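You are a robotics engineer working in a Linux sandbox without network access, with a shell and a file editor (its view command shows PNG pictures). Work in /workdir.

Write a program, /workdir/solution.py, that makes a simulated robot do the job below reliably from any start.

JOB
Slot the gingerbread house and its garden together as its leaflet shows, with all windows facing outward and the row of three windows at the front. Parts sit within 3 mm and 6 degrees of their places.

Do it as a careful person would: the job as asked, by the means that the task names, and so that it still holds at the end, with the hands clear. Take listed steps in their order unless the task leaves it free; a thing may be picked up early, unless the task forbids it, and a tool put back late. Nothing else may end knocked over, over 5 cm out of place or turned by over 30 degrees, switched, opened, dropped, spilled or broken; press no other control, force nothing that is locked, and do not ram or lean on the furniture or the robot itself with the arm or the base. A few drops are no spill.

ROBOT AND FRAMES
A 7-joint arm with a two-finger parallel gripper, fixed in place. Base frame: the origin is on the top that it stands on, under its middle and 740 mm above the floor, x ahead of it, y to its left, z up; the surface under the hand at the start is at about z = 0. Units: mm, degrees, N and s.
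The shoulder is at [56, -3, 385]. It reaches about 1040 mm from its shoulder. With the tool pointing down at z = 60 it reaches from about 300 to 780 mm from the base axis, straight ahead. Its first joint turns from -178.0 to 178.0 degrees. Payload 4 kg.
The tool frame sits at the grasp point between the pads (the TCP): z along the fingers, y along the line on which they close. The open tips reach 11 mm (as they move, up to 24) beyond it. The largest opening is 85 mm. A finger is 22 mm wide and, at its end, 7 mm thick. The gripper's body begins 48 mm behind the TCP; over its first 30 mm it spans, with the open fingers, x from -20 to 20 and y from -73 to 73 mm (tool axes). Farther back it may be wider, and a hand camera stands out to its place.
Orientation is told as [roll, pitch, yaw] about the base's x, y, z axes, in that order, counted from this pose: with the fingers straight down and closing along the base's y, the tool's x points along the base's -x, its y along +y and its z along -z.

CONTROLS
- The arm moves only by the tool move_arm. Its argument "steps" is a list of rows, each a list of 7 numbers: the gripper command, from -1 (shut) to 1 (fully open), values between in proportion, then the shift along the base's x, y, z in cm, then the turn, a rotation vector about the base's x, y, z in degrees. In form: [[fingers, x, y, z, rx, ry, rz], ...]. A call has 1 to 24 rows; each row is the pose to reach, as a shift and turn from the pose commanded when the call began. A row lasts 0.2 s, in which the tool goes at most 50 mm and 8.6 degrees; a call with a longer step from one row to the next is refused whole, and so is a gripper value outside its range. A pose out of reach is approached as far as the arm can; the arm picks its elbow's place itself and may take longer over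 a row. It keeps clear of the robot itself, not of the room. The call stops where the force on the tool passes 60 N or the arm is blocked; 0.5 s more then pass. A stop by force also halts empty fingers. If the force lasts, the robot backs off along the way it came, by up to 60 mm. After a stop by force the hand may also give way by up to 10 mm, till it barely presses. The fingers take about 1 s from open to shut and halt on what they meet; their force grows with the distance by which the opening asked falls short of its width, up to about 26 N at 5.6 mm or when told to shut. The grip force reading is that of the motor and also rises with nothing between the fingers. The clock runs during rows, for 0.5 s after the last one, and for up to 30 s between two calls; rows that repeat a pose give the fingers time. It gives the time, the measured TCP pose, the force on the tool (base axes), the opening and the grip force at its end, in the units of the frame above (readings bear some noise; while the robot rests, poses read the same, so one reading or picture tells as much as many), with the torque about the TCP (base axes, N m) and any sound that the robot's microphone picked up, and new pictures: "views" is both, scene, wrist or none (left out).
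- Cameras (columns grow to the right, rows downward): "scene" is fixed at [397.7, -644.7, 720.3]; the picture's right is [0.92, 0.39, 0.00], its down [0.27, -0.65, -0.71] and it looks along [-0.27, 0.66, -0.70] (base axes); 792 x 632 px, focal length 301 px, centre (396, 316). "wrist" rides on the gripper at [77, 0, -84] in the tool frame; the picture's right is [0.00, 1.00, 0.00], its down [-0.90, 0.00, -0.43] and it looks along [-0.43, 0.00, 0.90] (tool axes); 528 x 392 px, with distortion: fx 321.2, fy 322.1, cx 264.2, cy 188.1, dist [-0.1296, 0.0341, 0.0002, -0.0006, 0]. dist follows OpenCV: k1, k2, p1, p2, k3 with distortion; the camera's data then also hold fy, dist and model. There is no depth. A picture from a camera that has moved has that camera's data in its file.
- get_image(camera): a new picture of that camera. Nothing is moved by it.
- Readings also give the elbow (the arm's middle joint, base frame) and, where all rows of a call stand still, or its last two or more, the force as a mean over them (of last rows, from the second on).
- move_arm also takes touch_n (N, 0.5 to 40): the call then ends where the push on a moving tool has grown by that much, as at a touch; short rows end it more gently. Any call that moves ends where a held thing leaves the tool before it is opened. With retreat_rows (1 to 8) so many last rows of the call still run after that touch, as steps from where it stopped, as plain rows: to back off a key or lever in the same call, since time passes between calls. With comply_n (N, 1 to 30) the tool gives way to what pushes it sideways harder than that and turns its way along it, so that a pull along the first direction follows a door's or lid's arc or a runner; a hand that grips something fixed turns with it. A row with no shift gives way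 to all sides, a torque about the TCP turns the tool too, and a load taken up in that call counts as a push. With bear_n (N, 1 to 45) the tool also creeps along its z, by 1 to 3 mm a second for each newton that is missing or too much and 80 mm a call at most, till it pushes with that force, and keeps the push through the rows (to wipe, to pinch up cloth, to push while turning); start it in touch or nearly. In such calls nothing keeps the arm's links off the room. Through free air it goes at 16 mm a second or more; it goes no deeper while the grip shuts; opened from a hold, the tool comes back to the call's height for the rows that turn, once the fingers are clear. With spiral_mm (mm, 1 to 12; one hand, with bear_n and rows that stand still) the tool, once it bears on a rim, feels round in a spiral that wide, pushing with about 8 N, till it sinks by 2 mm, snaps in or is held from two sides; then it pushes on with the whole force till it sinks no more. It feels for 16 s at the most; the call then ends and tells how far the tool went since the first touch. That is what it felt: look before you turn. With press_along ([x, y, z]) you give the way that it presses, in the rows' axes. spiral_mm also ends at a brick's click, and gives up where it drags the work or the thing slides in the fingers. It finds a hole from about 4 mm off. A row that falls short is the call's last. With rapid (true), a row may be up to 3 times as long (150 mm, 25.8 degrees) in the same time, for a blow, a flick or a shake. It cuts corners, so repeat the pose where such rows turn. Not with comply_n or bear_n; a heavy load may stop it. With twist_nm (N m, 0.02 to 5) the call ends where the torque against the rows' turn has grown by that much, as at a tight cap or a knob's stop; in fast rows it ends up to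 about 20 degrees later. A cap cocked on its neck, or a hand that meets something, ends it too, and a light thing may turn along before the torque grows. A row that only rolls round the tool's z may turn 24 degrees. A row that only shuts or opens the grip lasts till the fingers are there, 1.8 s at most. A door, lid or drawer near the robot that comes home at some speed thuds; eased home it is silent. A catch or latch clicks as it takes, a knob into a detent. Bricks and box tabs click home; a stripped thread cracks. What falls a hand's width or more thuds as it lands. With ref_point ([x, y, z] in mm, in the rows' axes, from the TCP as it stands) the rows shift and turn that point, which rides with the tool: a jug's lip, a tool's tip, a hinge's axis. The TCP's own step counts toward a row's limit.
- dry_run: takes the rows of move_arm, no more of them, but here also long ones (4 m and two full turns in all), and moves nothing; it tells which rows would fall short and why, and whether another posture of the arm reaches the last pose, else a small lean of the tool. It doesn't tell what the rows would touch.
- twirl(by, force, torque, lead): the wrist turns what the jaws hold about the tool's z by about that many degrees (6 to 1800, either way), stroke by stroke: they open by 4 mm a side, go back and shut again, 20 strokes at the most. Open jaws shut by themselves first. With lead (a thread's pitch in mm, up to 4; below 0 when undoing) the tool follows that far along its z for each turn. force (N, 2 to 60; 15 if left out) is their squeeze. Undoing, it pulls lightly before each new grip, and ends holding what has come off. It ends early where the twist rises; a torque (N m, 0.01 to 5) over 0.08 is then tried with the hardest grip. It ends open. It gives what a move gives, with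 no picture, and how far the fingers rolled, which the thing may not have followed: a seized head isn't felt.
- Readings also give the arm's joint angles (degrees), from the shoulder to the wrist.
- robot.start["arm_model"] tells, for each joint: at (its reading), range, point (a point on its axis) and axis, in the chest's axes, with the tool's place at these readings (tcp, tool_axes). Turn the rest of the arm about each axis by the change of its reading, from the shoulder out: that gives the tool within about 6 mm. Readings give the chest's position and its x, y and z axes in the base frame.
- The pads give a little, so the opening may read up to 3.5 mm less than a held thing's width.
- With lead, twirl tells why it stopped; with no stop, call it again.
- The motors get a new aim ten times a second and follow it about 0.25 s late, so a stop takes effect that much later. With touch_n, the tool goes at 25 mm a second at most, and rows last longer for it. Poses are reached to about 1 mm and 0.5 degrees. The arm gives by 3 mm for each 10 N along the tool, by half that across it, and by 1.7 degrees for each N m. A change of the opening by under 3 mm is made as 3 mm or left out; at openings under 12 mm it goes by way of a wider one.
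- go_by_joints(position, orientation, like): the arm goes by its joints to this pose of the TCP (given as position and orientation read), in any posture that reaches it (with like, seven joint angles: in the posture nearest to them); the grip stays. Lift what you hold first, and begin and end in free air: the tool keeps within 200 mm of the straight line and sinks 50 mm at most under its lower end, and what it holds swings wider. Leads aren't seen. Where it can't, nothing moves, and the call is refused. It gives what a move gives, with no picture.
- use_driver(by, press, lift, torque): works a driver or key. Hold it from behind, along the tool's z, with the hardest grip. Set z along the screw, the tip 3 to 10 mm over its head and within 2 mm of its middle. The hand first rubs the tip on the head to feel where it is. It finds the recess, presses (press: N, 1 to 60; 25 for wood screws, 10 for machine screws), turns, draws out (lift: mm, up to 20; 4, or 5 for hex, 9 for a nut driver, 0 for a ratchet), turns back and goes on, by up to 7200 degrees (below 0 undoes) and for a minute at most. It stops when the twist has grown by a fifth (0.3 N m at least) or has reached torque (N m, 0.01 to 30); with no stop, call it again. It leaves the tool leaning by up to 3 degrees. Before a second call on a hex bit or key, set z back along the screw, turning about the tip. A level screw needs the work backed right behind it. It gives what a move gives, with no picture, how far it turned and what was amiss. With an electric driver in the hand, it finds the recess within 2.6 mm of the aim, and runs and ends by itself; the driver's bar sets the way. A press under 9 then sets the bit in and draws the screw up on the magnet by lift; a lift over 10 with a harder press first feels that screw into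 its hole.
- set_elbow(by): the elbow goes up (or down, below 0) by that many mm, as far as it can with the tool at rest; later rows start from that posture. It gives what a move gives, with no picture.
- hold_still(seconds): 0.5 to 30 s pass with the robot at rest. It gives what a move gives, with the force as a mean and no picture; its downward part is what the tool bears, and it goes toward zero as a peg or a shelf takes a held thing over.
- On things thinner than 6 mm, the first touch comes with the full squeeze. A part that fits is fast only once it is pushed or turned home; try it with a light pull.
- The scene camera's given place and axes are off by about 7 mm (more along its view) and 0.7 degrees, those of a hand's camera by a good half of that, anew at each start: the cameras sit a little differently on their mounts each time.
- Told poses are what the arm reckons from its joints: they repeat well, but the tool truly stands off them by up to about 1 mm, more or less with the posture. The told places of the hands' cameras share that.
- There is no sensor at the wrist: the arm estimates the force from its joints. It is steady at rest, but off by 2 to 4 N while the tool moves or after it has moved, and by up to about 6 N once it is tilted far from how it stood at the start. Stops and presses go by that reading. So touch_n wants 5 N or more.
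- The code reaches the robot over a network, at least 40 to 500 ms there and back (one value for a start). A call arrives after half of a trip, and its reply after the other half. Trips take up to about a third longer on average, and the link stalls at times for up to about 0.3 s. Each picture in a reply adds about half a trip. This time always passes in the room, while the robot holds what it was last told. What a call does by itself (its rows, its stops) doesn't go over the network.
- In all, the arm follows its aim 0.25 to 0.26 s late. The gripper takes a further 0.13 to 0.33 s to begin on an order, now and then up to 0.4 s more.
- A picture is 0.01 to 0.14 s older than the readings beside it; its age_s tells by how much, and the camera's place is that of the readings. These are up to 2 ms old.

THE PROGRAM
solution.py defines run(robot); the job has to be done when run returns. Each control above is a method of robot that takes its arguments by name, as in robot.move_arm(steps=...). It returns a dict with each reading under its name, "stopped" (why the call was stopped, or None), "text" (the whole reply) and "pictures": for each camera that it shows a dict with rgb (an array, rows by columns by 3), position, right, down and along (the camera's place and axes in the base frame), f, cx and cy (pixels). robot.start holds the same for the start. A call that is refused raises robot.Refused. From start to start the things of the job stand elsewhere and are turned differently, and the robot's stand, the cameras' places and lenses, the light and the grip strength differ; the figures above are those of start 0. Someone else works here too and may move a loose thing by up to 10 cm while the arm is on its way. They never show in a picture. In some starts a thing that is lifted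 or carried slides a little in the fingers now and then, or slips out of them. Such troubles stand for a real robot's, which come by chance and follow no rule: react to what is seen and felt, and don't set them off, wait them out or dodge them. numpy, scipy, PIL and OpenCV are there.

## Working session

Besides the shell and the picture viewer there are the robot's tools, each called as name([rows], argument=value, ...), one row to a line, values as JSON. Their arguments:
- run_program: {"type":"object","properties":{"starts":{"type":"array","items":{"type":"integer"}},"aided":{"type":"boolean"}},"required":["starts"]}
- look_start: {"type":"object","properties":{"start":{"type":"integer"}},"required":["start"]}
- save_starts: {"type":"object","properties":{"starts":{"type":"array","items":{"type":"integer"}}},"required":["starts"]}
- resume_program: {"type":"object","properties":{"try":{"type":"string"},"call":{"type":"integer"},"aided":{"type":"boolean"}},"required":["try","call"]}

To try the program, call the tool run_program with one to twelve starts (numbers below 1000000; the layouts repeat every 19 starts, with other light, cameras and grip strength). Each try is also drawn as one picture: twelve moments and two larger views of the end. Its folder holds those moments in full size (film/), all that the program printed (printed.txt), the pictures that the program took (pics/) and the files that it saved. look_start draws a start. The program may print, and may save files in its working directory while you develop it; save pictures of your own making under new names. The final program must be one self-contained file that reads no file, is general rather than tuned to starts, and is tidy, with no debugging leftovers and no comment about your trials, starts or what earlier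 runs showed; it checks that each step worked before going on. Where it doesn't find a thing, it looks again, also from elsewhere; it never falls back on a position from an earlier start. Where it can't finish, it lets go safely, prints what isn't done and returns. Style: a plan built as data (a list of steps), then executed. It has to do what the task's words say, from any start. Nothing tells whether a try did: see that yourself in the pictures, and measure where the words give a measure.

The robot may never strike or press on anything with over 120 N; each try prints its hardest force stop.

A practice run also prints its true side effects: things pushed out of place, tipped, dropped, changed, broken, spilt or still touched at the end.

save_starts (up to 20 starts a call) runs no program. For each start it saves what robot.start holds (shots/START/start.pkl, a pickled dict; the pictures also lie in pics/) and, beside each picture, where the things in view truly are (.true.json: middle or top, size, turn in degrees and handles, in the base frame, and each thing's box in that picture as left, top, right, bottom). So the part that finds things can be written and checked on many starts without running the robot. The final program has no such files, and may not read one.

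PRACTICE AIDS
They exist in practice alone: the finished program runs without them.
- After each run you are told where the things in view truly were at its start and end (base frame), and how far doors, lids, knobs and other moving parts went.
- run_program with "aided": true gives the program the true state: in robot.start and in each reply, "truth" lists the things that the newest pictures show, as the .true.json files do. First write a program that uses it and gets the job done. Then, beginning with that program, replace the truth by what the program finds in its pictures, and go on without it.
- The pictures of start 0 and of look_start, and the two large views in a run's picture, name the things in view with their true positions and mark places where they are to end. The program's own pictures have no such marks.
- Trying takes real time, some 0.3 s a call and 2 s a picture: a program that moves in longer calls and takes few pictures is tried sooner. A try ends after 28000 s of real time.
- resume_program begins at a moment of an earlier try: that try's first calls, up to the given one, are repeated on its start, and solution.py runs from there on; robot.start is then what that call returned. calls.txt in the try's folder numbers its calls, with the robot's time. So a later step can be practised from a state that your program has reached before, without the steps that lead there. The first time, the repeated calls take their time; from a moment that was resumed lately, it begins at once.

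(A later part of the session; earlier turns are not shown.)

```bash
cd /workdir; cat src/d_parts* src/e_arm*
```

```text
# ---------------------------------------------------------------- the parts and the plan

@dataclass(eq=False)
class Hold:
    """A way to hold a part, in the part's own axes."""
    point: tuple            # where the lowest corners of the pads come
    across: np.ndarray      # the line on which the fingers close
    width: float
    bite: float             # how far the opening asked lies under the width: little, since biscuits dent
    tilts: range = range(-40, 51, 10)
    play: float = 8         # how much wider the fingers are opened
    hover: float = 65       # how far above its grasp the tool stops to look
    force: float = 1.1      # the least grip force that keeps it from turning
    depth: float = None     # for a part that lies on its side: how far the pads reach past its axis towards the table

    @property
    def opening(self):
        return self.width + self.play

    def grasp(self, side, tilt):
        """The tool's pose on the part. With a tilt above 0 the camera goes down."""
        lean = frame((0, 0, 0), side * np.cross(Z, self.across), -Z) @ turn(-tilt * Y)
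        below, beside = 11 * abs(lean[2, [0, 2]])
        onward = (self.depth - beside if self.depth else 0) * unit(lean[:3, 2] * (1, 1, 0))
        return shift(self.point + below * Z + onward) @ lean @ shift(-fingertip(self.width) * Z)


@dataclass
class Kind:
    holds: list = field(default_factory=list)
    likeness: int = 1       # in how many turns about its upright axis it looks the same
    holder: str = None      # what it stands in, if not on the table
    squarish: bool = False  # whether it can be mistaken for itself turned by a quarter
    trims: tuple = ()       # where only the trim tells its front from its back: the kinds that share its outline
    raising: list = ()      # the holds by which it can be stood up after a fall
    lies: float = 90        # how far it is tilted where it lies


def by_faces(height, x=0, **options):
    return Hold((x, 0, height), Y, 8, .7, **options)


def aslant(height, width, depth, across=X):
    """A hold on a fallen part. With the tool about half way between its top and its side, it can also stand."""
    return Hold((0, 0, height), across, width, .8, (-90, -65, -55, -45, 35, 45, 70, 90), depth=depth)


WALLS = ('back_wall', 'front_wall')
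KINDS = dict(
    base=Kind(), rack=Kind(), strip=Kind(likeness=2), leaflet=Kind(),
    bay=Kind([Hold((0, 0, 35), Y, 20, .9), Hold((0, 0, 35), X, 38, .9)], trims=('bay',),
             raising=[aslant(18, 38, 8), aslant(18, 20, 17, Y)]),
    door=Kind([by_faces(46)], 1, 'rack', trims=('door',), raising=[aslant(22, 28, 2.4)]),
    gable=Kind([by_faces(143)], 2, 'rack'),
    back_wall=Kind([by_faces(86)], 1, 'rack', trims=WALLS),
    front_wall=Kind([by_faces(86)], 1, 'rack', trims=WALLS),
    roof=Kind([Hold((0, -5, 10.5), X, 32, .9, hover=45, force=1.35)]),
    stack=Kind([Hold((0, 0, 13), X, 27, .9), Hold((0, 0, 15), Y, 31, .9)], 2, squarish=True,
               raising=[aslant(10, 27, 12), aslant(10, 31, 11, Y)], lies=85),
    pot=Kind([Hold((0, 0, 16), X, 12, .8)], 16, raising=[aslant(4, 12, 4.2)]),
    trunk=Kind([by_faces(49)], 2, 'rack', raising=[aslant(33, 53.5, 2.4)]),
    crown=Kind([by_faces(29, 18)], 2, 'rack', raising=[aslant(13, 53.4, 2.4)]),
    railing=Kind([by_faces(22, tilts=range(-10, 21, 10))], 2, 'rack', raising=[aslant(13, 49.8, 2.8)]),
    pillar_box=Kind([Hold((0, 0, 31), X, 23.4, 1.3)], 16, raising=[aslant(10, 21.8, 9)], lies=88),
    lamp=Kind([Hold((0, 0, 79), X, 20.5, 3.5, range(-20, 21, 10), 10)], 16, 'strip', raising=[aslant(38, 9, 6)], lies=86),
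)

# Where things can stand in their holders, and how high these reach.
SLOTS = dict(rack=[shift(x, y, RACK_FLOOR) @ turn(yaw * Z) for yaw in (0, 180) for y in GROOVES for x in range(-140, 141, 4)],
             strip=[shift(x, 0, RACK_FLOOR) for x in STRIP_HOLES])


@dataclass
class Step:
    """One part to put in. Its seat is told on the base, whose front is towards -y; the rest is told from the seat."""
    name: str
    kind: str
    seat: np.ndarray
    hosts: tuple = ()       # the earlier parts that carry it; without any, the base does
    marks: tuple = (14.3, 7.5)      # heights: the gate, where it is lined up, then those where its entry is checked
    way: tuple = ((0, 0, 45),)    # the points by which it comes to the gate
    span: float = 10        # how far its tabs or slots reach along x
    lean: float = 0         # how far it leans to the front as it goes in
    snug: float = 0         # if it sticks in its seat: the height below which it is in, to be pressed home from above

    @property
    def approach(self):
        return self.way + ((0, 0, self.marks[0]),)

    @property
    def leaning(self):
        return shift(11.5 * Z) @ turn(self.lean * X) @ shift(-11.5 * Z)


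def on_base(x, y, z, yaw=0):
    return shift(x, y, z) @ turn(yaw * Z)


def wall_step(name, kind, yaw):
    return Step(name, kind, on_base(0, 39, BASE_TOP, yaw) @ shift(-48 * Y), GABLES, (52.5, 44, 27, 19),
                ((0, -8, 140), (0, -4, 66)), 54)


def roof_step(name, yaw):
    seat = on_base(0, 39, 12.5, yaw) @ shift(0, -30.65, 139.25) @ turn(SLOPE * X)
    return Step(name, 'roof', seat, GABLES, way=((0, -4, 45),), span=54)


def railing_step(name, x):
    """A railing goes in leaning a little, which keeps the hand off the eaves."""
    return Step(name, 'railing', on_base(x, -97, 12.5), way=((0, -12, 60), (0, -2, 26)), span=15, lean=2.5)


GABLES = ('left gable', 'right gable')
PLAN = [
    Step('bay window', 'bay', on_base(-21, -25.5, 12), span=19),
    Step('door', 'door', on_base(26, -19.5, 12.5)),
    Step('left gable', 'gable', on_base(-54, 39, 12.5, 90), way=((0, 0, 75),), span=25),
    Step('right gable', 'gable', on_base(54, 39, 12.5, 90), way=((0, 0, 75),), span=25),
    wall_step('back wall', 'back_wall', 180),
    wall_step('front wall', 'front_wall', 0),
    roof_step('back roof', 180),
    roof_step('front roof', 0),
    Step('left stack', 'stack', on_base(-54, 39, 177.6), ('left gable',), (16.5, 9.5), span=6),
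    Step('right stack', 'stack', on_base(54, 39, 177.6), ('right gable',), (16.5, 9.5), span=6),
    Step('left pot', 'pot', on_base(-54, 39, 195.6), ('left stack',), (13.5, 6), span=0),
    Step('right pot', 'pot', on_base(54, 39, 195.6), ('right stack',), (13.5, 6), span=0),
    Step('trunk', 'trunk', on_base(-82, -59, 12), way=((-20, -20, 70), (0, 0, 34))),
    Step('crown', 'crown', on_base(-82, -59, 35.3, 90), ('trunk',), (55, 46, 22, 14), ((-15, 0, 75),), 4),
    railing_step('left railing', -20),
    railing_step('right railing', 48),
    Step('pillar box', 'pillar_box', on_base(94, -93, 12), span=0),
    Step('lamp post', 'lamp', on_base(100, -51, 12), span=0, snug=10),
]


# ---------------------------------------------------------------- the arm

FULL_OPENING = 85.2
MAST = np.array([-65, 120])     # it stands on the robot's foot


class Trouble(Exception):
    """Something didn't go as planned."""


class Missing(Trouble):
    """A thing can't be found anywhere."""

    def __init__(self, kind):
        super().__init__(f"a {kind.replace('_', ' ')} is nowhere to be seen")


class Linkage:
    """The arm with its elbow held up. A posture is: swing, lean, bend, twist, wrist and roll."""

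    LOW = np.array([-165, -60, 14, -130, 10, -168])
    HIGH = np.array([118, 110, 143, 130, 112, 168])

    def __init__(self, start):
        model = start['arm_model']
        points = np.array(list(model['point']) + [model['tcp']]) @ np.array(start['chest axes']) + start['chest position']
        self.shoulder = np.r_[points[0, :2], points[1, 2]]
        self.upper, self.fore, self.hand = norm(points[[3, 5, 7]] - points[[1, 3, 5]])

    def posture(self, tool):
        wrist = apply(tool, -self.hand * Z) - self.shoulder
        cosine = (wrist @ wrist - self.upper ** 2 - self.fore ** 2) / (2 * self.upper * self.fore)
        bend = np.arccos(np.clip(cosine, -1, 1))
        lean = angle(wrist, Z) - heading((self.upper + self.fore * np.cos(bend), self.fore * np.sin(bend)))
        forearm = turn(heading(wrist) * Z) @ turn((lean + np.degrees(bend)) * Y)
        rest = forearm[:3, :3].T @ tool[:3, :3]
        return np.array([heading(wrist), lean, np.degrees(bend), heading(rest[:, 2]), angle(rest[:, 2], Z),
                         heading(rest[2] * [1, -1, 0])])

    def elbow(self, posture):
        """The elbow's pose, with z along the forearm."""
        swing, lean, bend = posture[:3]
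        return shift(self.shoulder) @ turn(swing * Z) @ turn(lean * Y) @ shift(self.upper * Z) @ turn(bend * Y)

    def tool(self, posture):
        twist, wrist, roll = posture[3:]
        return (self.elbow(posture) @ shift(self.fore * Z) @ turn(twist * Z) @ turn(wrist * Y) @ turn((roll + 180) * Z)
                @ shift(self.hand * Z))

    def strain(self, tool):
        """What speaks against a pose: joints near their ends, or the arm near the mast."""
        posture = self.posture(tool)
        to_mast = norm(apply(tool, [0 * Z, -self.hand * Z])[:, :2] - MAST).min()
        margin = np.minimum(posture - self.LOW, self.HIGH - posture)
        if margin.min() < 0 or to_mast < 170:
            return np.inf
        return (np.maximum(1 - np.r_[margin, to_mast - 215] / (25, 10, 12, 70, 15, 10, 60), 0) ** 2).sum() * 4 + abs(posture[5]) / 200

    def nearest(self, tool):
        """The pose itself, or one near it if it is out of reach."""
        return self.tool(np.clip(self.posture(tool), self.LOW, self.HIGH))

    def sweep(self, a, b, pace):
        """Poses from a to b along which every joint turns evenly, by so many degrees at the most."""
        first, last = self.posture(a), self.posture(b)
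        count = int((abs(last - first) / (1, 1, 1, 2, 2, 3)).max() / pace) + 1
        return [self.tool(posture) for posture in np.linspace(first, last, count + 1)[1:-1]] + [b]


class Arm:
    """Moves the tool by poses, and keeps the last reply."""

    def __init__(self, robot):
        self.robot, self.reply = robot, robot.start
        self.linkage = Linkage(robot.start)
        self.aim, self.opening = self.pose, FULL_OPENING

    @property
    def pose(self):
        return tool_pose(self.reply)

    def follow(self, poses, speed=1., hold=0, opening=None, look=False, **options):
        """Go through the poses in straight lines. Returns whether nothing stopped the arm."""
        self.opening = self.opening if opening is None else min(opening, FULL_OPENING)
        rows = [self.aim]
        for pose in poses:
            start, way = rows[-1], six_of(inv(rows[-1]) @ pose)
            count = int(max(norm(way[:3]) / 45, norm(way[3:]) / 8) / speed) + 1
            rows += [blend(start, pose, k / count) for k in range(1, count + 1)]
        rows = rows[1:] + rows[-1:] * hold
        for first in range(0, len(rows), 20):
            batch = rows[first:first + 20]
            steps = [[2 * self.opening / FULL_OPENING - 1, *(row - self.aim)[:3, 3] / 10, *six_of(row @ inv(self.aim))[3:]]
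                     for row in batch]
            if look and first + 20 >= len(rows):
                options['views'] = 'wrist'
            self.reply = self.robot.move_arm(steps=np.array(steps).tolist(), **options)
            if not self._arrived(batch[-1]):
                return False
        return True

    def swing(self, goal):
        """Go by the joints, which keeps the elbow up. Returns whether nothing stopped the arm."""
        for pose in self.linkage.sweep(self.aim, goal, 45):
            swing, lean, bend, twist, wrist, roll = self.linkage.posture(pose)
            orientation = Rotation.from_matrix((pose @ inv(TOOL_DOWN))[:3, :3]).as_euler('xyz', degrees=True)
            try:
                self.reply = self.robot.go_by_joints(position=pose[:3, 3].tolist(), orientation=orientation.tolist(),
                                                     like=[swing, lean, 0, bend, -twist, wrist, -roll])
                arrived = self._arrived(pose)
            except self.robot.Refused:
                arrived = self.follow(self.linkage.sweep(self.aim, pose, 3), speed=.7)
            if not arrived:
                return False
        return True

    def rise(self):
        self.follow([shift(65 * Z) @ self.aim], speed=.3)

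    def grips(self, least):
        """Whether the grip force is above this. Near it the noise of one reading is too great, so more are taken."""
        forces = [self.reply['grasp_force']]
        while len(forces) < 5 and abs(np.mean(forces) - least) < .8 / len(forces) ** .5:
            self.follow([], hold=1)
            forces.append(self.reply['grasp_force'])
        return np.mean(forces) > least

    def _arrived(self, pose):
        arrived = not self.reply['stopped'] and norm((self.pose - pose)[:3, 3]) < 6
        self.aim = pose if arrived else self.pose
        return arrived
```

```bash
cd /workdir; cat src/f_room* src/g_scout*
```

```text
# ---------------------------------------------------------------- the room

@dataclass(eq=False)
class Thing:
    kind: str
    pose: np.ndarray
    holder: object = None       # the rack, strip or base that it stands in
    lost: bool = False

    @property
    def shape(self):
        return SHAPES[self.kind]

    @property
    def middle(self):
        return apply(self.pose, self.shape.middle)


class Room:
    """The things as last seen, and what room they leave the arm."""

    TALLEST = 290

    def __init__(self, linkage):
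        self.linkage, self.things = linkage, []
        self.floor = self.TALLEST       # nothing unknown reaches above this

    def all(self, kind):
        return [thing for thing in self.things if thing.kind == kind]

    def riders(self, holder):
        return [thing for thing in self.things if thing.holder is holder]

    def scene(self, *without):
        return [(thing.shape, thing.pose) for thing in self.things if thing not in without]

    def move(self, thing, pose):
        """Note a thing's new pose; what stands in it goes along."""
        for rider in self.riders(thing):
            rider.pose = pose @ inv(thing.pose) @ rider.pose
        thing.pose = pose

    def vacant(self, spots, *without):
        """Which of these spots on the table no known thing covers."""
        free = np.ones(len(spots), bool)
        for shape, pose in self.scene(*without):
            local = apply(inv(pose), at_height(spots, 0))[:, :2]
            free &= norm(local - np.clip(local, shape.low[:2], shape.high[:2])) > 3
        return free

    def blocks(self, points):
        """Whether a known thing lies across the line through these points."""
        return any(shape.trace(apply(inv(pose), points[0]), (points[-1:] - points[0]) @ pose[:3, :3])[0][0] < 1
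                   for shape, pose in self.scene())

    def gaps(self, tools, opening, reach, part=None, grasp=None):
        """For each piece of the arm, and the part if it is held so, the least gap at these poses; reach at the most."""
        cloud = np.concatenate([np.zeros((0, 3))] + [apply(pose, shape.cloud) for shape, pose in self.scene(part)])
        forearm = np.array([(-60, 60, -60, 60, 0, self.linkage.fore)])
        gaps = []
        for tool in tools:
            pieces = [(tool, hand_boxes(opening)), (self.linkage.elbow(self.linkage.posture(tool)), forearm)]
            if grasp is not None:
                pieces.append((tool @ inv(grasp), np.c_[part.shape.low, part.shape.high].reshape(1, 6)))
            gaps.append(np.concatenate([self._gaps(cloud, pose, boxes, reach) for pose, boxes in pieces]))
        return np.min(gaps, 0)

    def _gaps(self, cloud, pose, boxes, reach):
        low, high = boxes[:, ::2], boxes[:, 1::2]
        middle, half = apply(pose, (low + high) / 2), (high - low) / 2 @ abs(pose[:3, :3]).T
        near = cloud[cloud[:, 2] > (middle - half)[:, 2].min() - reach]
        near = apply(inv(pose), near)
        near = near[((near > low.min(0) - reach) & (near < high.max(0) + reach)).all(1), None]
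        gaps = norm(np.maximum(np.maximum(low - near, near - high), 0)).min(0, initial=reach)
        return np.minimum(gaps, (middle - half)[:, 2] - self.floor)

    def way_over(self, start, goal, opening, part=None, grasp=None):
        """Poses above the start and the goal between which the arm can swing freely."""
        for height in np.arange(min(start[2, 3], goal[2, 3]), 700, 30):
            ends = [self.linkage.nearest(shift(0, 0, max(0, height - pose[2, 3])) @ pose) for pose in (start, goal)]
            if all(self.gaps([tool], opening, 25, part, grasp).min() >= 25 for tool in ends + self.linkage.sweep(*ends, 2.5)):
                return ends
        raise Trouble('there is no free way for the arm')


@dataclass
class Route:
    """The way by which the tool comes down to a part or its seat."""
    room: Room
    part: Thing
    grasp: np.ndarray
    opening: float
    tools: list     # from above to the end

    @cached_property
    def strain(self):
        return max(self.room.linkage.strain(tool) for tool in (self.tools[0], self.tools[-1]))

    @cached_property
    def crowding(self):
        above = [shift(height * Z) @ self.tools[0] for height in (30, 60, 100, 150)]
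        gaps = self.room.gaps(self.tools + above, self.opening, 12, self.part)
        return np.inf if gaps.min() < .7 else (1 - gaps / 12) ** 2 @ np.linspace(2, 8, len(gaps))


@dataclass
class Handling:
    """How to bring a part to its seat."""
    cost: float
    part: Thing = None
    hold: Hold = None
    turned: np.ndarray = None   # the turn that leaves the part looking the same and suits its seat
    grasp: np.ndarray = None    # the tool's pose on the part so turned


def plan_handling(room, part, place, seat, approach=None):
    """The best way to hold a part both at the place where it stands and at its seat."""
    kind, options = KINDS[part.kind], []
    turns = [turn(yaw * Z) for yaw in np.arange(kind.likeness) * 360 / kind.likeness]
    sides = (1, -1) if kind.likeness < 3 else (1,)
    approach = approach or (40 * way_up(seat) @ seat[:3, :3],)
    holds = kind.raising if has_fallen(place) else kind.holds
    for hold, side, tilt in [(hold, *way) for hold in holds for way in product(sides, hold.tilts)]:
        grasp, opening = hold.grasp(side, tilt), hold.opening
        picks = [Route(room, part, turned @ grasp, opening, [shift(h * way_up(place)) @ place @ turned @ grasp for h in (hold.hover, 30, 0)])
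                 for turned in turns]
        drops = [Route(room, part, turned @ grasp, opening, [seat @ shift(h) @ turned @ grasp for h in approach + (0 * Z,)])
                 for turned in turns]
        awkward = holds.index(hold) + (0 if hold.depth else tilt / (22 if tilt > 0 else 16)) ** 2
        options += [(awkward + pick.strain + drop.strain, hold, pick, drop) for pick, drop in product(picks, drops)]
    best = Handling(np.inf)
    for cost, hold, pick, drop in sorted(options, key=lambda option: option[0]):
        if cost < best.cost and cost + pick.crowding < best.cost and cost + pick.crowding + drop.crowding < best.cost:
            best = Handling(cost + pick.crowding + drop.crowding, part, hold, pick.grasp @ inv(drop.grasp), drop.grasp)
    return best


# ---------------------------------------------------------------- looking round

def camera_pose(target, distance, bearing, dip):
    """A camera that looks at a point, along this bearing and so far below the level."""
    return shift(target) @ turn(bearing * Z) @ turn(dip * Y) @ frame((0, 0, 0), Y, X) @ shift(-distance * Z)


LEANING = 4.5       # a thing that is tilted by more than this leans on something


def rest_of(kind):
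    return shift(RACK_FLOOR * Z) if KINDS[kind].holder else np.eye(4)


def upright(kind, pose):
    """The nearest pose in which a thing of this kind stands as it should."""
    x, y, yaw = place_of(pose)
    return shift(x, y, 0) @ turn(yaw * Z) @ rest_of(kind)


@cache
def finders_for(name):
    """A finder for the thing as it should stand, then one for each way in which it can lie and be stood up again."""
    kind, shape = KINDS[name], SHAPES[name]
    finders = [Finder(shape, rest_of(name), RACK_TOP * bool(kind.holder), not kind.holder)]
    for hold, way in product(kind.raising, (1, -1) if kind.likeness == 1 else (1,)):
        tilted = turn(way * kind.lies * hold.across)
        finders.append(Finder(shape, shift(*-apply(tilted, shape.middle)[:2], -apply(tilted, shape.point)[:, 2].min()) @ tilted))
    return finders


def slots_in(holder_kind, pose):
    return np.array([place_of(pose @ slot) for slot in SLOTS[holder_kind]])


class Scout:
    """Carries the hand's camera about, and keeps the room up to date."""

    def __init__(self, robot):
        self.arm = Arm(robot)
        self.room = Room(self.arm.linkage)
        self.mount = told_mount(robot.start)
        self.base = self.held = self.hold = self.grasp = None

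    def move(self, poses, **options):
        if not (self.arm.follow(poses, **options) or self.arm.follow(poses, **options)):
            raise Trouble(f"the arm didn't get there ({self.arm.reply['stopped']})")

    def travel(self, goal):
        """Go up, swing over and come down to a pose. An arm that is stopped backs off and tries again."""
        arm = self.arm
        for _ in range(3):
            first, last = self.room.way_over(arm.aim, goal, arm.opening, self.held, self.grasp)
            if arm.follow([first], speed=.7) and arm.swing(last) and arm.follow([goal], speed=.7, hold=1, look=True):
                return
            self.check_grip()
            away = 50 * unit(arm.aim[:2, 3] - MAST) * (arm.aim[2, 3] > Room.TALLEST)
            arm.follow([shift(*away, 40) @ arm.aim], speed=.3)
        raise Trouble("the arm doesn't get through")

    def check_grip(self):
        """Feel whether the part is still in the fingers."""
        part = self.held
        if part and not self.arm.grips(.5):
            part.pose, part.lost = upright(part.kind, self.arm.pose @ inv(self.grasp)), True
            self.let_go()
            self.arm.rise()
            raise Trouble('it has slipped out of the fingers')

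    def let_go(self):
        self.arm.follow([], hold=4, opening=self.hold.opening)
        self.held = self.grasp = None

    def view(self):
        if 'wrist' not in self.arm.reply.get('pictures', ()):
            self.arm.follow([], hold=1, look=True)
        return View(self.arm.reply, self.mount)

    def look_at(self, target, distance, bearings=range(0, 360, 90), dip=65):
        """Take a picture of a point, along one of these bearings as nearly as the arm and the room allow."""
        linkage, options = self.arm.linkage, []
        now = linkage.posture(self.arm.aim)
        for bearing, aside, steeper, farther in product(bearings, range(-60, 61, 20), (0, -10, 10, 20), (0, 50, 100)):
            camera = camera_pose(target, distance + farther, bearing + aside, dip + steeper)
            cost = (aside / 25) ** 2 + (steeper / 8) ** 2 + (farther / 40) ** 2 + linkage.strain(camera @ inv(self.mount))
            options.append((cost + abs(linkage.posture(camera @ inv(self.mount)) - now).max() / 100, camera))
        for cost, camera in sorted(options, key=lambda option: option[0]):
            tool = camera @ inv(self.mount)
            sight = np.linspace(camera[:3, 3], target, 12)[:-3]
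            if (cost < np.inf and tool[2, 3] > 150 and not self.room.blocks(sight)
                    and self.room.gaps([tool], self.arm.opening, 30, self.held, self.grasp).min() >= 30):
                with suppress(Trouble):
                    self.travel(tool)
                break
        return self.view()

    def look_down(self, azimuth, radius):
        return self.look_at(apply(turn(azimuth * Z), radius * X), 490, [azimuth + 180], 90)

    def survey(self):
        """Find the base, learn how the camera sits on the hand, and find everything else."""
        self.move([shift(max(0, Room.TALLEST + 80 - self.arm.aim[2, 3]) * Z) @ self.arm.aim], opening=0, hold=2)
        self.find_base()
        views = self.look_round()
        self.calibrate(views)
        for _ in range(2):
            found = self.search('leaflet', views)
            if found and found[0].quality > .3:
                self.room.things.append(Thing('leaflet', found[0].pose))
        self.room.floor = 0
        wanted = ['rack', 'strip'] + [step.kind for step in PLAN]
        for kind in sorted(wanted, key=lambda kind: -SHAPES[kind].radius - 1000 * (kind in SLOTS)):
            pose = self.identify(kind, views)
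            if pose is None:
                views += self.look_round(18)
                pose = self.identify(kind, views)
            if pose is None:
                raise Missing(kind)
            self.room.things.append(Thing(kind, pose, self.holder_of(kind)))

    def find_base(self):
        first = heading(self.arm.aim[:3, 3])
        for radius, aside in product((430, 650), (40, 0, -40, 80, -80, 120, -120)):
            found = self.search('base', [self.look_down(min(first + aside, 90), radius)])
            if found and found[0].quality > .3:
                middle = found[0].pose[:3, 3]
                found = self.search('base', [self.look_down(heading(middle), norm(middle))])
                if found and found[0].quality > .5 and found[0].count > 250:
                    self.base = Thing('base', found[0].pose)
                    self.room.things.append(self.base)
                    return
        raise Missing('base')

    def look_round(self, aside=0):
        """Pictures of the table around the base: from above, and at a slant from all sides."""
        azimuth, front = heading(self.base.pose[:3, 3]) + aside, heading(self.base.pose[:3, 1]) + aside
        views = [self.look_down(turned, 420) for turned in np.linspace(min(azimuth + 60, 92), azimuth - 80, 5)]
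        views += [self.look_down(turned, 690) for turned in np.linspace(azimuth - 50, min(azimuth + 54, 108), 5)]
        views += [self.look_at(apply(self.base.pose, (x, 90, 90)), 480, [front + turned], 52)
                  for x, turned in ((220, 0), (-330, 0), (-380, 45))]
        return views + [self.look_at(self.base.middle, 490, [azimuth + turned], dip)
                        for turned, dip in ((130, 56), (80, 90), (30, 58), (-30, 90), (-90, 56))]

    def calibrate(self, views):
        """Correct the camera's place on the hand, so that all pictures show the base in one place on the table."""
        for spans in ((20, 10, 4), (4, 2)):
            fits = [fit([view], self.base.shape, self.base.pose, (9, 9, 9, 2, 2, 2), spans=spans) for view in views]
            sightings = [(view.tool, inv(view.camera) @ found.pose,
                          inv(np.linalg.cholesky(found.spread + np.diag((.3, .3, .3, .1, .1, .06)) ** 2)))
                         for view, found in zip(views, fits) if found.quality > .5 and found.count > 200]

            def misses(change):
                base, mount = self.base.pose @ motion(change[6:]), self.mount @ motion(change[:6])
                return np.concatenate([weight @ six_of(inv(base) @ tool @ mount @ seen) for tool, seen, weight in sightings]
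                                      + [change[:6] / (6, 6, 6, 1, 1, 1), base[2, [0, 1, 3]] / (.003, .003, .7)])

            change = least_squares(misses, np.zeros(12), loss='soft_l1', f_scale=2).x
            self.mount, self.base.pose = self.mount @ motion(change[:6]), upright('base', self.base.pose @ motion(change[6:]))
            for view in views:
                view.camera = view.tool @ self.mount

    def holder_of(self, kind):
        return next(iter(self.room.all(KINDS[kind].holder)), None)

    def settle(self, kind, pose, views, *without, doubt=8, prior=None):
        """Fit a thing that stands about there to the pictures that show it best."""
        shape, points = SHAPES[kind], apply(pose, SHAPES[kind].spot[:40])
        views = sorted(views, key=lambda view: -view.shows(view.project(points)).mean() / norm(view.camera[:3, 3] - points[0]))
        leans = angle(pose[:3, 2], Z) > LEANING
        spread = (doubt, doubt, *((.35, 3 if leans else .4, .2) if KINDS[kind].holds else (1, .3, .3)), max(doubt, 2))
        if has_fallen(pose):
            spread = about(inv(pose) @ shift(apply(pose, shape.middle)), (doubt, doubt, .35, .5, .5, max(doubt, 2)))
        found = fit(views[:4], shape, pose if leans else upright(kind, pose), spread, self.room.scene(*without),
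                    (6, 3, 2) if shape.radius < 150 else (20, 10, 4, 3), prior)
        if KINDS[kind].holder == 'rack' and angle(found.pose[:3, 2], Z) < LEANING:
            top, lean = shift(shape.high[2] * Z), 90 - angle(found.pose[:3, 1], Z)
            found.pose = found.pose @ top @ turn(-lean * X) @ inv(top)      # a plate can't rest so: its top is what was seen
        return found

    def search(self, kind, views, *without):
        """Fits for a thing of this kind that isn't known yet, the likeliest first. One that has been lost may be lying."""
        finders = finders_for(kind)[:None if without else 1]
        rated = [entry for finder in finders for entry in self.sightings(kind, finder, views, *without)]
        return [found for _, found in sorted(rated, key=lambda entry: -entry[0])]

    def sightings(self, kind, finder, views, *without):
        """Fits for a thing that rests in the finder's way, each with how promising it is."""
        holder = None if finder.on_table else self.holder_of(kind)

        def allowed(spots):
            return self.room.vacant(spots, holder, *without) & (norm(spots) < 1000)

        if holder:
            places = slots_in(holder.kind, holder.pose)
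            poses = finder.best(views, places[allowed(places[:, :2])], 6, .2)
        else:
            poses = finder.best(views, np.concatenate([finder.guesses(view, allowed) for view in views]), 12 if KINDS[kind].holds else 4)
        if kind in ('base', 'rack'):
            poses = [pose @ turn(yaw * Z) @ shift(aside * Y) for pose in poses[:2] for yaw in (0, 90, 180, 270)
                     for aside in ((0, -18, 18) if kind == 'rack' else (0,))]
        contents = [finders_for(name)[0] for name in KINDS if KINDS[name].holder == kind]
        for pose in poses:
            found = self.settle(kind, pose, views, *without)
            place = place_of(found.pose @ inv(finder.rest))[None]
            filled = [other.likeness(views, slots_in(kind, found.pose)).max() for other in contents]
            if allowed(place[:, :2])[0]:
                yield (found.quality + .1) * finder.likeness(views, place)[0] * np.mean(filled or 1) ** 3, found

    def identify(self, kind, views, *without):
        """The pose of a thing of this kind, or None. What isn't plain from the pictures gets a closer look."""
        doubtful = []
        for found in self.search(kind, views, *without):
            if found.quality > (.2 if kind == 'rack' else .58):
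                return found.pose
            if found.quality > .2 and len(doubtful) < 4:
                view = self.look_at(apply(found.pose, SHAPES[kind].middle), 280 + SHAPES[kind].radius)
                doubtful.append(self.settle(kind, found.pose, [view], *without))
                if doubtful[-1].quality > .55:
                    break
        found = max(doubtful, key=lambda found: found.quality, default=Fit(None))
        return found.pose if found.quality > .42 else None

    def track(self, thing, view, doubt=8, prior=None):
        """Bring a thing's pose up to date from a picture. Returns whether it is where it was."""
        if thing.holder is self.base:
            found = fit([view], thing.shape, thing.pose, (.7, 1, .7, 1, .5, 1), self.room.scene(thing), (6, 3, 2), prior)
        else:
            found = self.settle(thing.kind, thing.pose, [view], thing, doubt=doubt, prior=prior)
            anew = prior is None and not has_fallen(thing.pose)
            if anew and found.quality < .5 and KINDS[thing.kind].holder == 'rack':
                leaning = [self.settle(thing.kind, upright(thing.kind, thing.pose) @ shift(.7 * Z) @ turn(lean * X), [view], thing)
                           for lean in (-9, 9)]
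                found = max(found, *leaning, key=lambda other: other.quality + .2 * (other is found))
            if anew and KINDS[thing.kind].squarish:
                turned = self.settle(thing.kind, found.pose @ turn(90 * Z), [view], thing)
                found = max(found, turned, key=lambda other: other.quality)
        if found.quality > .4:
            self.room.move(thing, found.pose)
        return found.quality > .4

    def relocate(self, thing, views):
        """Search the pictures for a thing that has been moved. Returns whether it was found."""
        pose = self.identify(thing.kind, views, thing, *self.room.riders(thing))
        if pose is not None:
            self.room.move(thing, pose)
            thing.holder, thing.lost = None if has_fallen(pose) else self.holder_of(thing.kind), False
        return pose is not None

    def find_again(self, thing):
        """Look for a thing that isn't where it was: first nearby, then all over the table."""
        views, first = [], heading(thing.middle) + 180
        thing.holder, thing.lost = self.holder_of(thing.kind), True
        for turned in (0, 100, 200):
            views.append(self.look_at(thing.middle, 350 + thing.shape.radius, [first + turned], 75))
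            if self.relocate(thing, views):
                return
        for aside in (0, 18):
            views += self.look_round(aside)
            if thing.holder:
                self.relocate(thing.holder, views)
            if self.relocate(thing, views):
                return
        raise Missing(thing.kind)
```

```bash
cd /workdir; cat src/h_builder*
```

```text
# ---------------------------------------------------------------- building

STEPS = {step.name: step for step in PLAN}
STILL = (.2, .6, .2, .5, .2, .6)    # how far a part may be from where it was gripped, in the tool's axes
SLID = (4, .6, 5, .6, 7, .6)
PECKS = ((0, 0), (0, .5), (0, -.5), (1, 0), (-1, 0), (0, .9), (0, -.9))


class Builder(Scout):
    """Carries out the steps of the plan."""

    def __init__(self, robot):
        super().__init__(robot)
        self.placed, self.origins = {}, {}
        self.first_grasp = None

    def assemble(self, step):
        for _ in range(5):
            try:
                self.put_back()
                if self.base.lost:
                    self.find_again(self.base)
                part = self.pick(step)
                self.insert(step)
                self.release(step)
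                if step.snug:
                    self.press_home(step, part)
                self.check(step, part)
                return
            except Missing:
                raise
            except Trouble as trouble:
                print(f'{step.name}: {trouble}')
        raise Trouble(f"the {step.name} wouldn't go in")

    def withdraw(self):
        """Set down what the hand still holds, and lift it clear."""
        for _ in range(2):
            with suppress(Trouble):
                self.put_back()
        self.arm.rise()

    # taking a part

    def handling(self, step, part, place):
        return plan_handling(self.room, part, place, self.entry(step), step.approach)

    def choose(self, step):
        """Of parts that are alike, take the one that leaves the best handling for all of them."""
        steps = [other for other in PLAN if other.kind == step.kind and other.name not in self.placed]
        parts = [part for part in self.room.all(step.kind) if part not in self.placed.values()]
        for part in parts:
            if part.lost:
                self.find_again(part)
        parts = [part for part in parts if part.holder is self.base] or parts
        choices = [[self.handling(other, part, part.pose) for other, part in zip(steps, order)]
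                   for order in permutations(parts)]
        best = min(choices, key=lambda choice: choice[0].cost + sum(min(later.cost, 1000) for later in choice[1:]))[0]
        return best.part or parts[0]

    def inspect(self, part):
        """See that a part and the loose things near it are where they were, and which way it faces."""
        trims, sides = KINDS[part.kind].trims, (0, 180) if KINDS[part.kind].trims or part.holder else (0, 90, 180, 270)
        for _ in range(3):
            view = self.look_closely(part, heading(part.pose[:3, 1]) + np.array(sides), 55 if trims else 65)
            there = self.track(part, view)
            for thing in self.room.things:
                if thing is not part and self.in_plain_view(thing, view) and not self.track(thing, view):
                    self.find_again(thing)
            if not there:
                self.find_again(part)
            elif not trims or has_fallen(part.pose) or self.read_trim(part, view):
                return
            else:
                sides = (0,)

    def read_trim(self, part, view):
        """Tell by its trim which way a part faces, and which of the walls it is. Returns whether the picture settles that."""
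        side = unit(apply(inv(part.pose), view.camera[:3, 3]))[1]
        if abs(side) < .2:
            return False
        towards = part.pose @ turn(180 * Z * (side > 0))
        twins = [twin for kind in KINDS[part.kind].trims for twin in self.room.all(kind) if twin not in self.placed.values()]
        contrasts = [trim_contrast(view, twin.shape, towards) for twin in twins]
        if max(contrasts) < 1.35:
            part.pose = towards @ turn(180 * Z)
            return len(twins) == 1
        twin = twins[np.argmax(contrasts)]
        part.pose, part.kind, twin.kind = towards, twin.kind, part.kind
        return True

    def look_closely(self, part, bearings, dip):
        self.arm.opening = 0
        return self.look_at(part.middle + part.shape.radius / 4 * Z, 260 + part.shape.radius * .7, bearings, dip)

    def in_plain_view(self, thing, view):
        if thing.holder or not KINDS[thing.kind].holds:
            return False
        points = apply(thing.pose, thing.shape.spot[:40])
        nearest = view.trace(unit(points - view.camera[:3, 3]), [(thing.shape, thing.pose)] + self.room.scene(thing))[1]
        return (view.shows(view.project(points)) & (nearest == 0)).mean() > .9

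    def pick(self, step):
        part = self.choose(step)
        self.inspect(part)
        if part.kind != step.kind:
            part = self.choose(step)
            self.inspect(part)
        for _ in range(3):
            if not has_fallen(part.pose) and self.handling(step, part, part.pose).cost < np.inf:
                break
            self.shunt(step, part)
            self.inspect(part)
        else:
            raise Trouble("it won't stand")
        self.take(self.handling(step, part, part.pose), step.marks[0] + 10 if part.holder is self.base else 25)
        return part

    def shunt(self, step, part):
        """Set a part down anew, since no grasp suits both it and its seat: standing if that can be, else lying another way."""
        standing = self.spots(part, self.holder_of(part.kind), rest_of(part.kind), 360 // KINDS[part.kind].likeness)
        handling, goal = self.best_move(part, standing, lambda spot: self.handling(step, part, spot).cost)
        if not goal and has_fallen(part.pose):
            lying = self.spots(part, None, shift(*-part.middle[:2], 0) @ part.pose, 360)
            handling, goal = self.best_move(part, lying, lambda spot: min(
                (plan_handling(self.room, part, spot, later.pose).cost for later in standing), default=np.inf))
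        self.take(handling, 25, goal)
        self.put_back()

    def spots(self, part, holder, rest, turns):
        """The part as it could be set down: turned where it is, or at a place that has come free."""
        places = [place_of(place.pose) for place in (part, *reversed(self.origins.values())) if place.holder is holder]
        poses = [shift(x, y, 0) @ turn((yaw + more) * Z) @ rest for x, y, yaw in places for more in range(0, turns, 180 if holder else 45)]
        return [Thing(part.kind, pose, holder) for pose in poses
                if self.room.vacant(apply(pose, 1.1 * part.shape.cloud)[:, :2], part, holder).all()]

    def best_move(self, part, goals, onward):
        """The handling and the goal that cost least, counting what it costs to go onward from there."""
        least, best = np.inf, (Handling(np.inf), None)
        for goal in goals:
            handling = plan_handling(self.room, part, part.pose, goal.pose)
            cost = handling.cost + (onward(goal.pose) if handling.cost < least else 0)
            if cost < least:
                least, best = cost, (handling, goal)
        return best

    def take(self, handling, lift, origin=None):
        """Grip a part and lift it. Its origin is where it may be set down again, if not where it is."""
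        if handling.cost == np.inf:
            raise Trouble('the hand has no room to take it and put it in')
        part, hold, grasp = handling.part, handling.hold, handling.grasp
        seen = part.pose = part.pose @ handling.turned
        up = way_up(seen)
        self.arm.opening = hold.opening
        self.travel(shift(hold.hover * up) @ seen @ grasp)
        for attempt in range(4):
            view = self.view()
            if not self.track(part, view, 1.2, seen):
                self.move([shift(hold.hover * up) @ seen @ grasp], speed=.3)
                raise Trouble("it isn't where it was")
            off = six_of(inv(view.tool) @ part.pose @ grasp)
            if attempt == 3 or (abs(off) < (1.2, .6, 1.2, 1.5, 2, 1.5)).all():
                break
            aim = part.pose @ grasp @ inv(view.tool) @ self.arm.aim
            self.move([shift(8 * up) @ aim, aim], speed=.3, hold=1, look=True)
        self.squeeze(hold)
        self.grasp = self.first_grasp = grasp @ inv(motion(off * (1, 0, 1, 0, 1, 0)))
        if origin or part.holder is not self.base:
            self.origins[part] = origin or Thing(part.kind, self.arm.aim @ inv(self.grasp), part.holder)
        self.held, self.hold, part.holder = part, hold, None
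        self.move([shift(lift * up) @ self.arm.aim], speed=.15, hold=1, look=True)
        self.check_held(self.view())

    def squeeze(self, hold):
        """Close the fingers till they hold the part lightly."""
        for harder in (0, 0, .1, .1, .2, .3, .4, .6, .9, 1.3, 1.8, 2.4):
            self.arm.follow([], hold=5, opening=hold.width - hold.bite - harder)
            if self.arm.grips(hold.force):
                return
            self.arm.follow([], hold=3, opening=hold.opening)
        self.arm.rise()
        raise Trouble('the fingers closed on nothing')

    def see_held(self, view):
        """Note how the part sits in the fingers. Returns whether the picture shows that."""
        part, pinch, due = self.held, self.grasp @ shift(14 * Z), view.tool @ inv(self.grasp)
        others, play = self.room.scene(part), about(pinch, SLID)
        found = fit([view], part.shape, due, about(pinch, STILL), others, (4, 2), play=play)
        if found.quality < .6:
            slid = hunt([view], part.shape, due, play, others, play)
            if slid.quality > max(found.quality + .33, .5):
                found, self.grasp = slid, inv(slid.pose) @ view.tool
            if found is slid or found.quality < .5:
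                self.check_grip()
        part.pose = found.pose
        return found.quality > .25

    def check_held(self, view):
        """One picture tells too little about a part that has slid far, so that has to be gripped anew."""
        before = self.grasp
        seen, slips = self.see_held(view), [six_of(inv(grasp) @ self.grasp) for grasp in (before, self.first_grasp)]
        if not seen or any(norm(slip[:3]) > far or norm(slip[3:]) > 3 + far for slip, far in zip(slips, (4, 10))):
            raise Trouble('it has slid in the fingers')

    def put_back(self):
        """Set a held part down at its origin, feeling for the groove or hole there."""
        if not self.held:
            return
        part, origin, self.grasp = self.held, self.origins[self.held], self.first_grasp
        up = way_up(origin.pose)
        self.travel(shift(35 * up) @ origin.pose @ self.grasp)
        self.see_held(self.view())
        for aside in (0, 0, 1, -1, 2, -2, 3, -3) if origin.holder else (0, 0):
            self.descend(shift(15 * up) @ origin.pose @ shift(aside * Y) @ inv(part.pose) @ self.arm.aim, origin.pose, .15)
            self.see_held(self.view())
            if self.enter(origin.pose, (7,)):
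                break
        self.let_go()
        part.pose, part.holder = origin.pose, origin.holder
        self.arm.rise()

    # putting it in

    def seat(self, step):
        """Where a part belongs, given how the parts that carry it stand."""
        seat = self.base.pose @ step.seat
        due, real = [], []
        for name in step.hosts:
            if name in self.placed:
                host = inv(step.seat) @ STEPS[name].seat
                contact = inv(host)[:3, 3] * (1, 0, 1)
                due.append(apply(host, contact))
                real.append(apply(inv(seat) @ self.placed[name].pose, contact))
        if not due:
            return seat
        yaw = (heading(real[-1] - real[0]) - heading(due[-1] - due[0]) + 180) % 360 - 180
        return seat @ shift(np.mean(real, 0) - np.mean(due, 0)) @ turn(yaw * Z)

    def entry(self, step):
        """Where the hand brings a part to."""
        return self.seat(step) @ step.leaning

    def see_seat(self, step, view):
        """Bring the base and the step's hosts up to date: first as one body, then one by one."""
        hosts = [self.placed[name] for name in step.hosts]
        self.room.move(self.base, upright('base', self.base.pose))
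        base = fit([view], self.base.shape, self.base.pose, (1.5, 1.5, .5, .15, .15, .4), self.room.scene(self.base, *hosts),
                   (8, 3, 2), riders=[(host.shape, host.pose) for host in hosts])
        if base.edges < .45 and base.count > 60:
            self.base.lost = True
            raise Trouble("the base isn't where it was")
        self.room.move(self.base, base.pose)
        for name, host in zip(step.hosts, hosts):
            found = fit([view], host.shape, host.pose, (.5, .5, .3, .25, .15, .8), self.room.scene(host), (4, 2),
                        self.seat(STEPS[name]))
            host.pose = found.pose if found.quality > .3 else host.pose

    def measure(self, step):
        """From a new picture: the seat, and the held part's pose as told from it."""
        view = self.view()
        self.check_held(view)
        self.see_seat(step, view)
        return self.entry(step), inv(self.entry(step)) @ self.held.pose

    def insert(self, step):
        self.travel(self.entry(step) @ shift(step.way[0]) @ self.grasp)
        for offset in step.approach[1:]:
            seat, pose = self.measure(step)
            self.descend(seat @ shift(offset) @ inv(seat @ pose) @ self.arm.aim, seat, .25)
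        for peck in PECKS:
            self.line_up(step, shift(*peck, step.marks[0]))
            top = self.arm.aim
            if self.enter(self.entry(step), step.marks[1:], step.snug):
                return
            self.descend(top, seat, .15)
        raise Trouble("it won't enter its seat")

    def descend(self, aim, seat, speed):
        """Come to a pose from above, so that the joints lag as they will when the part goes in."""
        self.move([shift(8 * way_up(seat)) @ turn(.15 * Z) @ aim, aim], speed=speed, hold=1, look=True)

    def line_up(self, step, goal):
        """Correct the part's place at the gate. The wrist's joints stick a little, so slight turns are left alone."""
        for gain in (1, .9, .8, .7, .6, .6, .5, 0):
            seat, pose = self.measure(step)
            off = six_of(inv(goal) @ pose)
            off[3:] *= abs(off[3:]) > (.7, .7, max(.4, 20 / (step.span + 5)))
            if not gain or (abs(off) <= np.array((.5, .25, 1, 0, 0, 0)) * (1.6 - .6 * gain)).all():
                return
            self.descend(seat @ goal @ motion(-gain * off) @ inv(seat @ goal) @ self.arm.aim, seat, .12)

    def enter(self, seat, marks, snug=0):
        """Lower the part from mark to mark and home. Returns whether it kept up with the hand's aim all the way."""
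        part, up = self.held, way_up(seat)
        home = shift(up @ (seat - part.pose)[:3, 3] * up) @ self.arm.aim
        for mark in marks + (0,):
            self.arm.follow([shift(mark * up) @ home], speed=.08, hold=1, look=True, touch_n=8)
            seen, height = self.see_held(self.view()), up @ (part.pose - seat)[:3, 3]
            if not seen or height > max(mark + 1.4, 2.5, snug) or angle(part.pose[:3, 2], seat[:3, 2]) > 6:
                return False
        return True

    def release(self, step):
        seat, home, self.held.holder = self.entry(step), self.arm.aim, self.base
        self.let_go()
        self.move([seat @ shift(offset) @ inv(seat) @ home for offset in step.way[::-1]], speed=.3)

    def press_home(self, step, part):
        """Press on a part's top with the shut fingers, a little harder each time, till it is seen to be down."""
        hand = frame(part.shape.high[2] * Z, self.first_grasp[:3, 0], self.first_grasp[:3, 2]) @ shift(-fingertip(0) * Z)
        for beyond in (3, 4.5, 6):
            above, below = [self.seat(step) @ shift(height * Z) @ hand for height in (20, -beyond)]
            self.arm.opening = 0
            self.travel(above)
            self.arm.follow([below], speed=.08, hold=2)
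            self.move([above], speed=.3)
            if self.see_placed(step, part)[2] < 1.6:
                return

    def see_placed(self, step, part):
        """How far a part is from its seat. Unless the first picture shows it there, it is seen from more sides."""
        inward = np.sign((on_base(0, 39, 0) - step.seat)[:2, 3] @ step.seat[:2, 1] + .1)
        views, off = [], None
        for aside in (0, 60, -60, 180):
            before = self.base.pose
            views.append(self.look_closely(part, [heading(inward * self.seat(step)[:3, 1]) + aside], 50))
            self.see_seat(step, views[-1])
            for earlier in views[:-1]:
                earlier.camera = self.base.pose @ inv(before) @ earlier.camera
            seat, others = self.seat(step), self.room.scene(part)
            found = fit(views, part.shape, seat, (.4, .4, 2, 2, 2, 1.5), others, (6, 3, 2))
            if found.quality < .6:
                found = max(found, hunt(views, part.shape, seat @ shift(5 * Z), (3, 3, 6, 5, 5, 5), others),
                            key=lambda other: other.quality + .15 * (other is found))
            if found.quality > .45:
                part.pose, off = found.pose, six_of(inv(seat) @ found.pose)
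                if norm(off[:3]) < 2 and norm(off[3:]) < 4:
                    break
        if off is None:
            part.lost = True
            raise Trouble("it isn't in its place")
        return off

    def check(self, step, part):
        off = self.see_placed(step, part)
        if norm(off[:3]) > 2.8 or norm(off[3:]) > 5.5:
            raise Trouble("it doesn't sit in its place")
        self.placed[step.name] = part


def run(robot):
    builder = Builder(robot)
    try:
        builder.survey()
        for step in PLAN:
            builder.assemble(step)
    except Trouble as trouble:
        print('Not done:', ', '.join(step.name for step in PLAN if step.name not in builder.placed), f'({trouble})')
    builder.withdraw()
```

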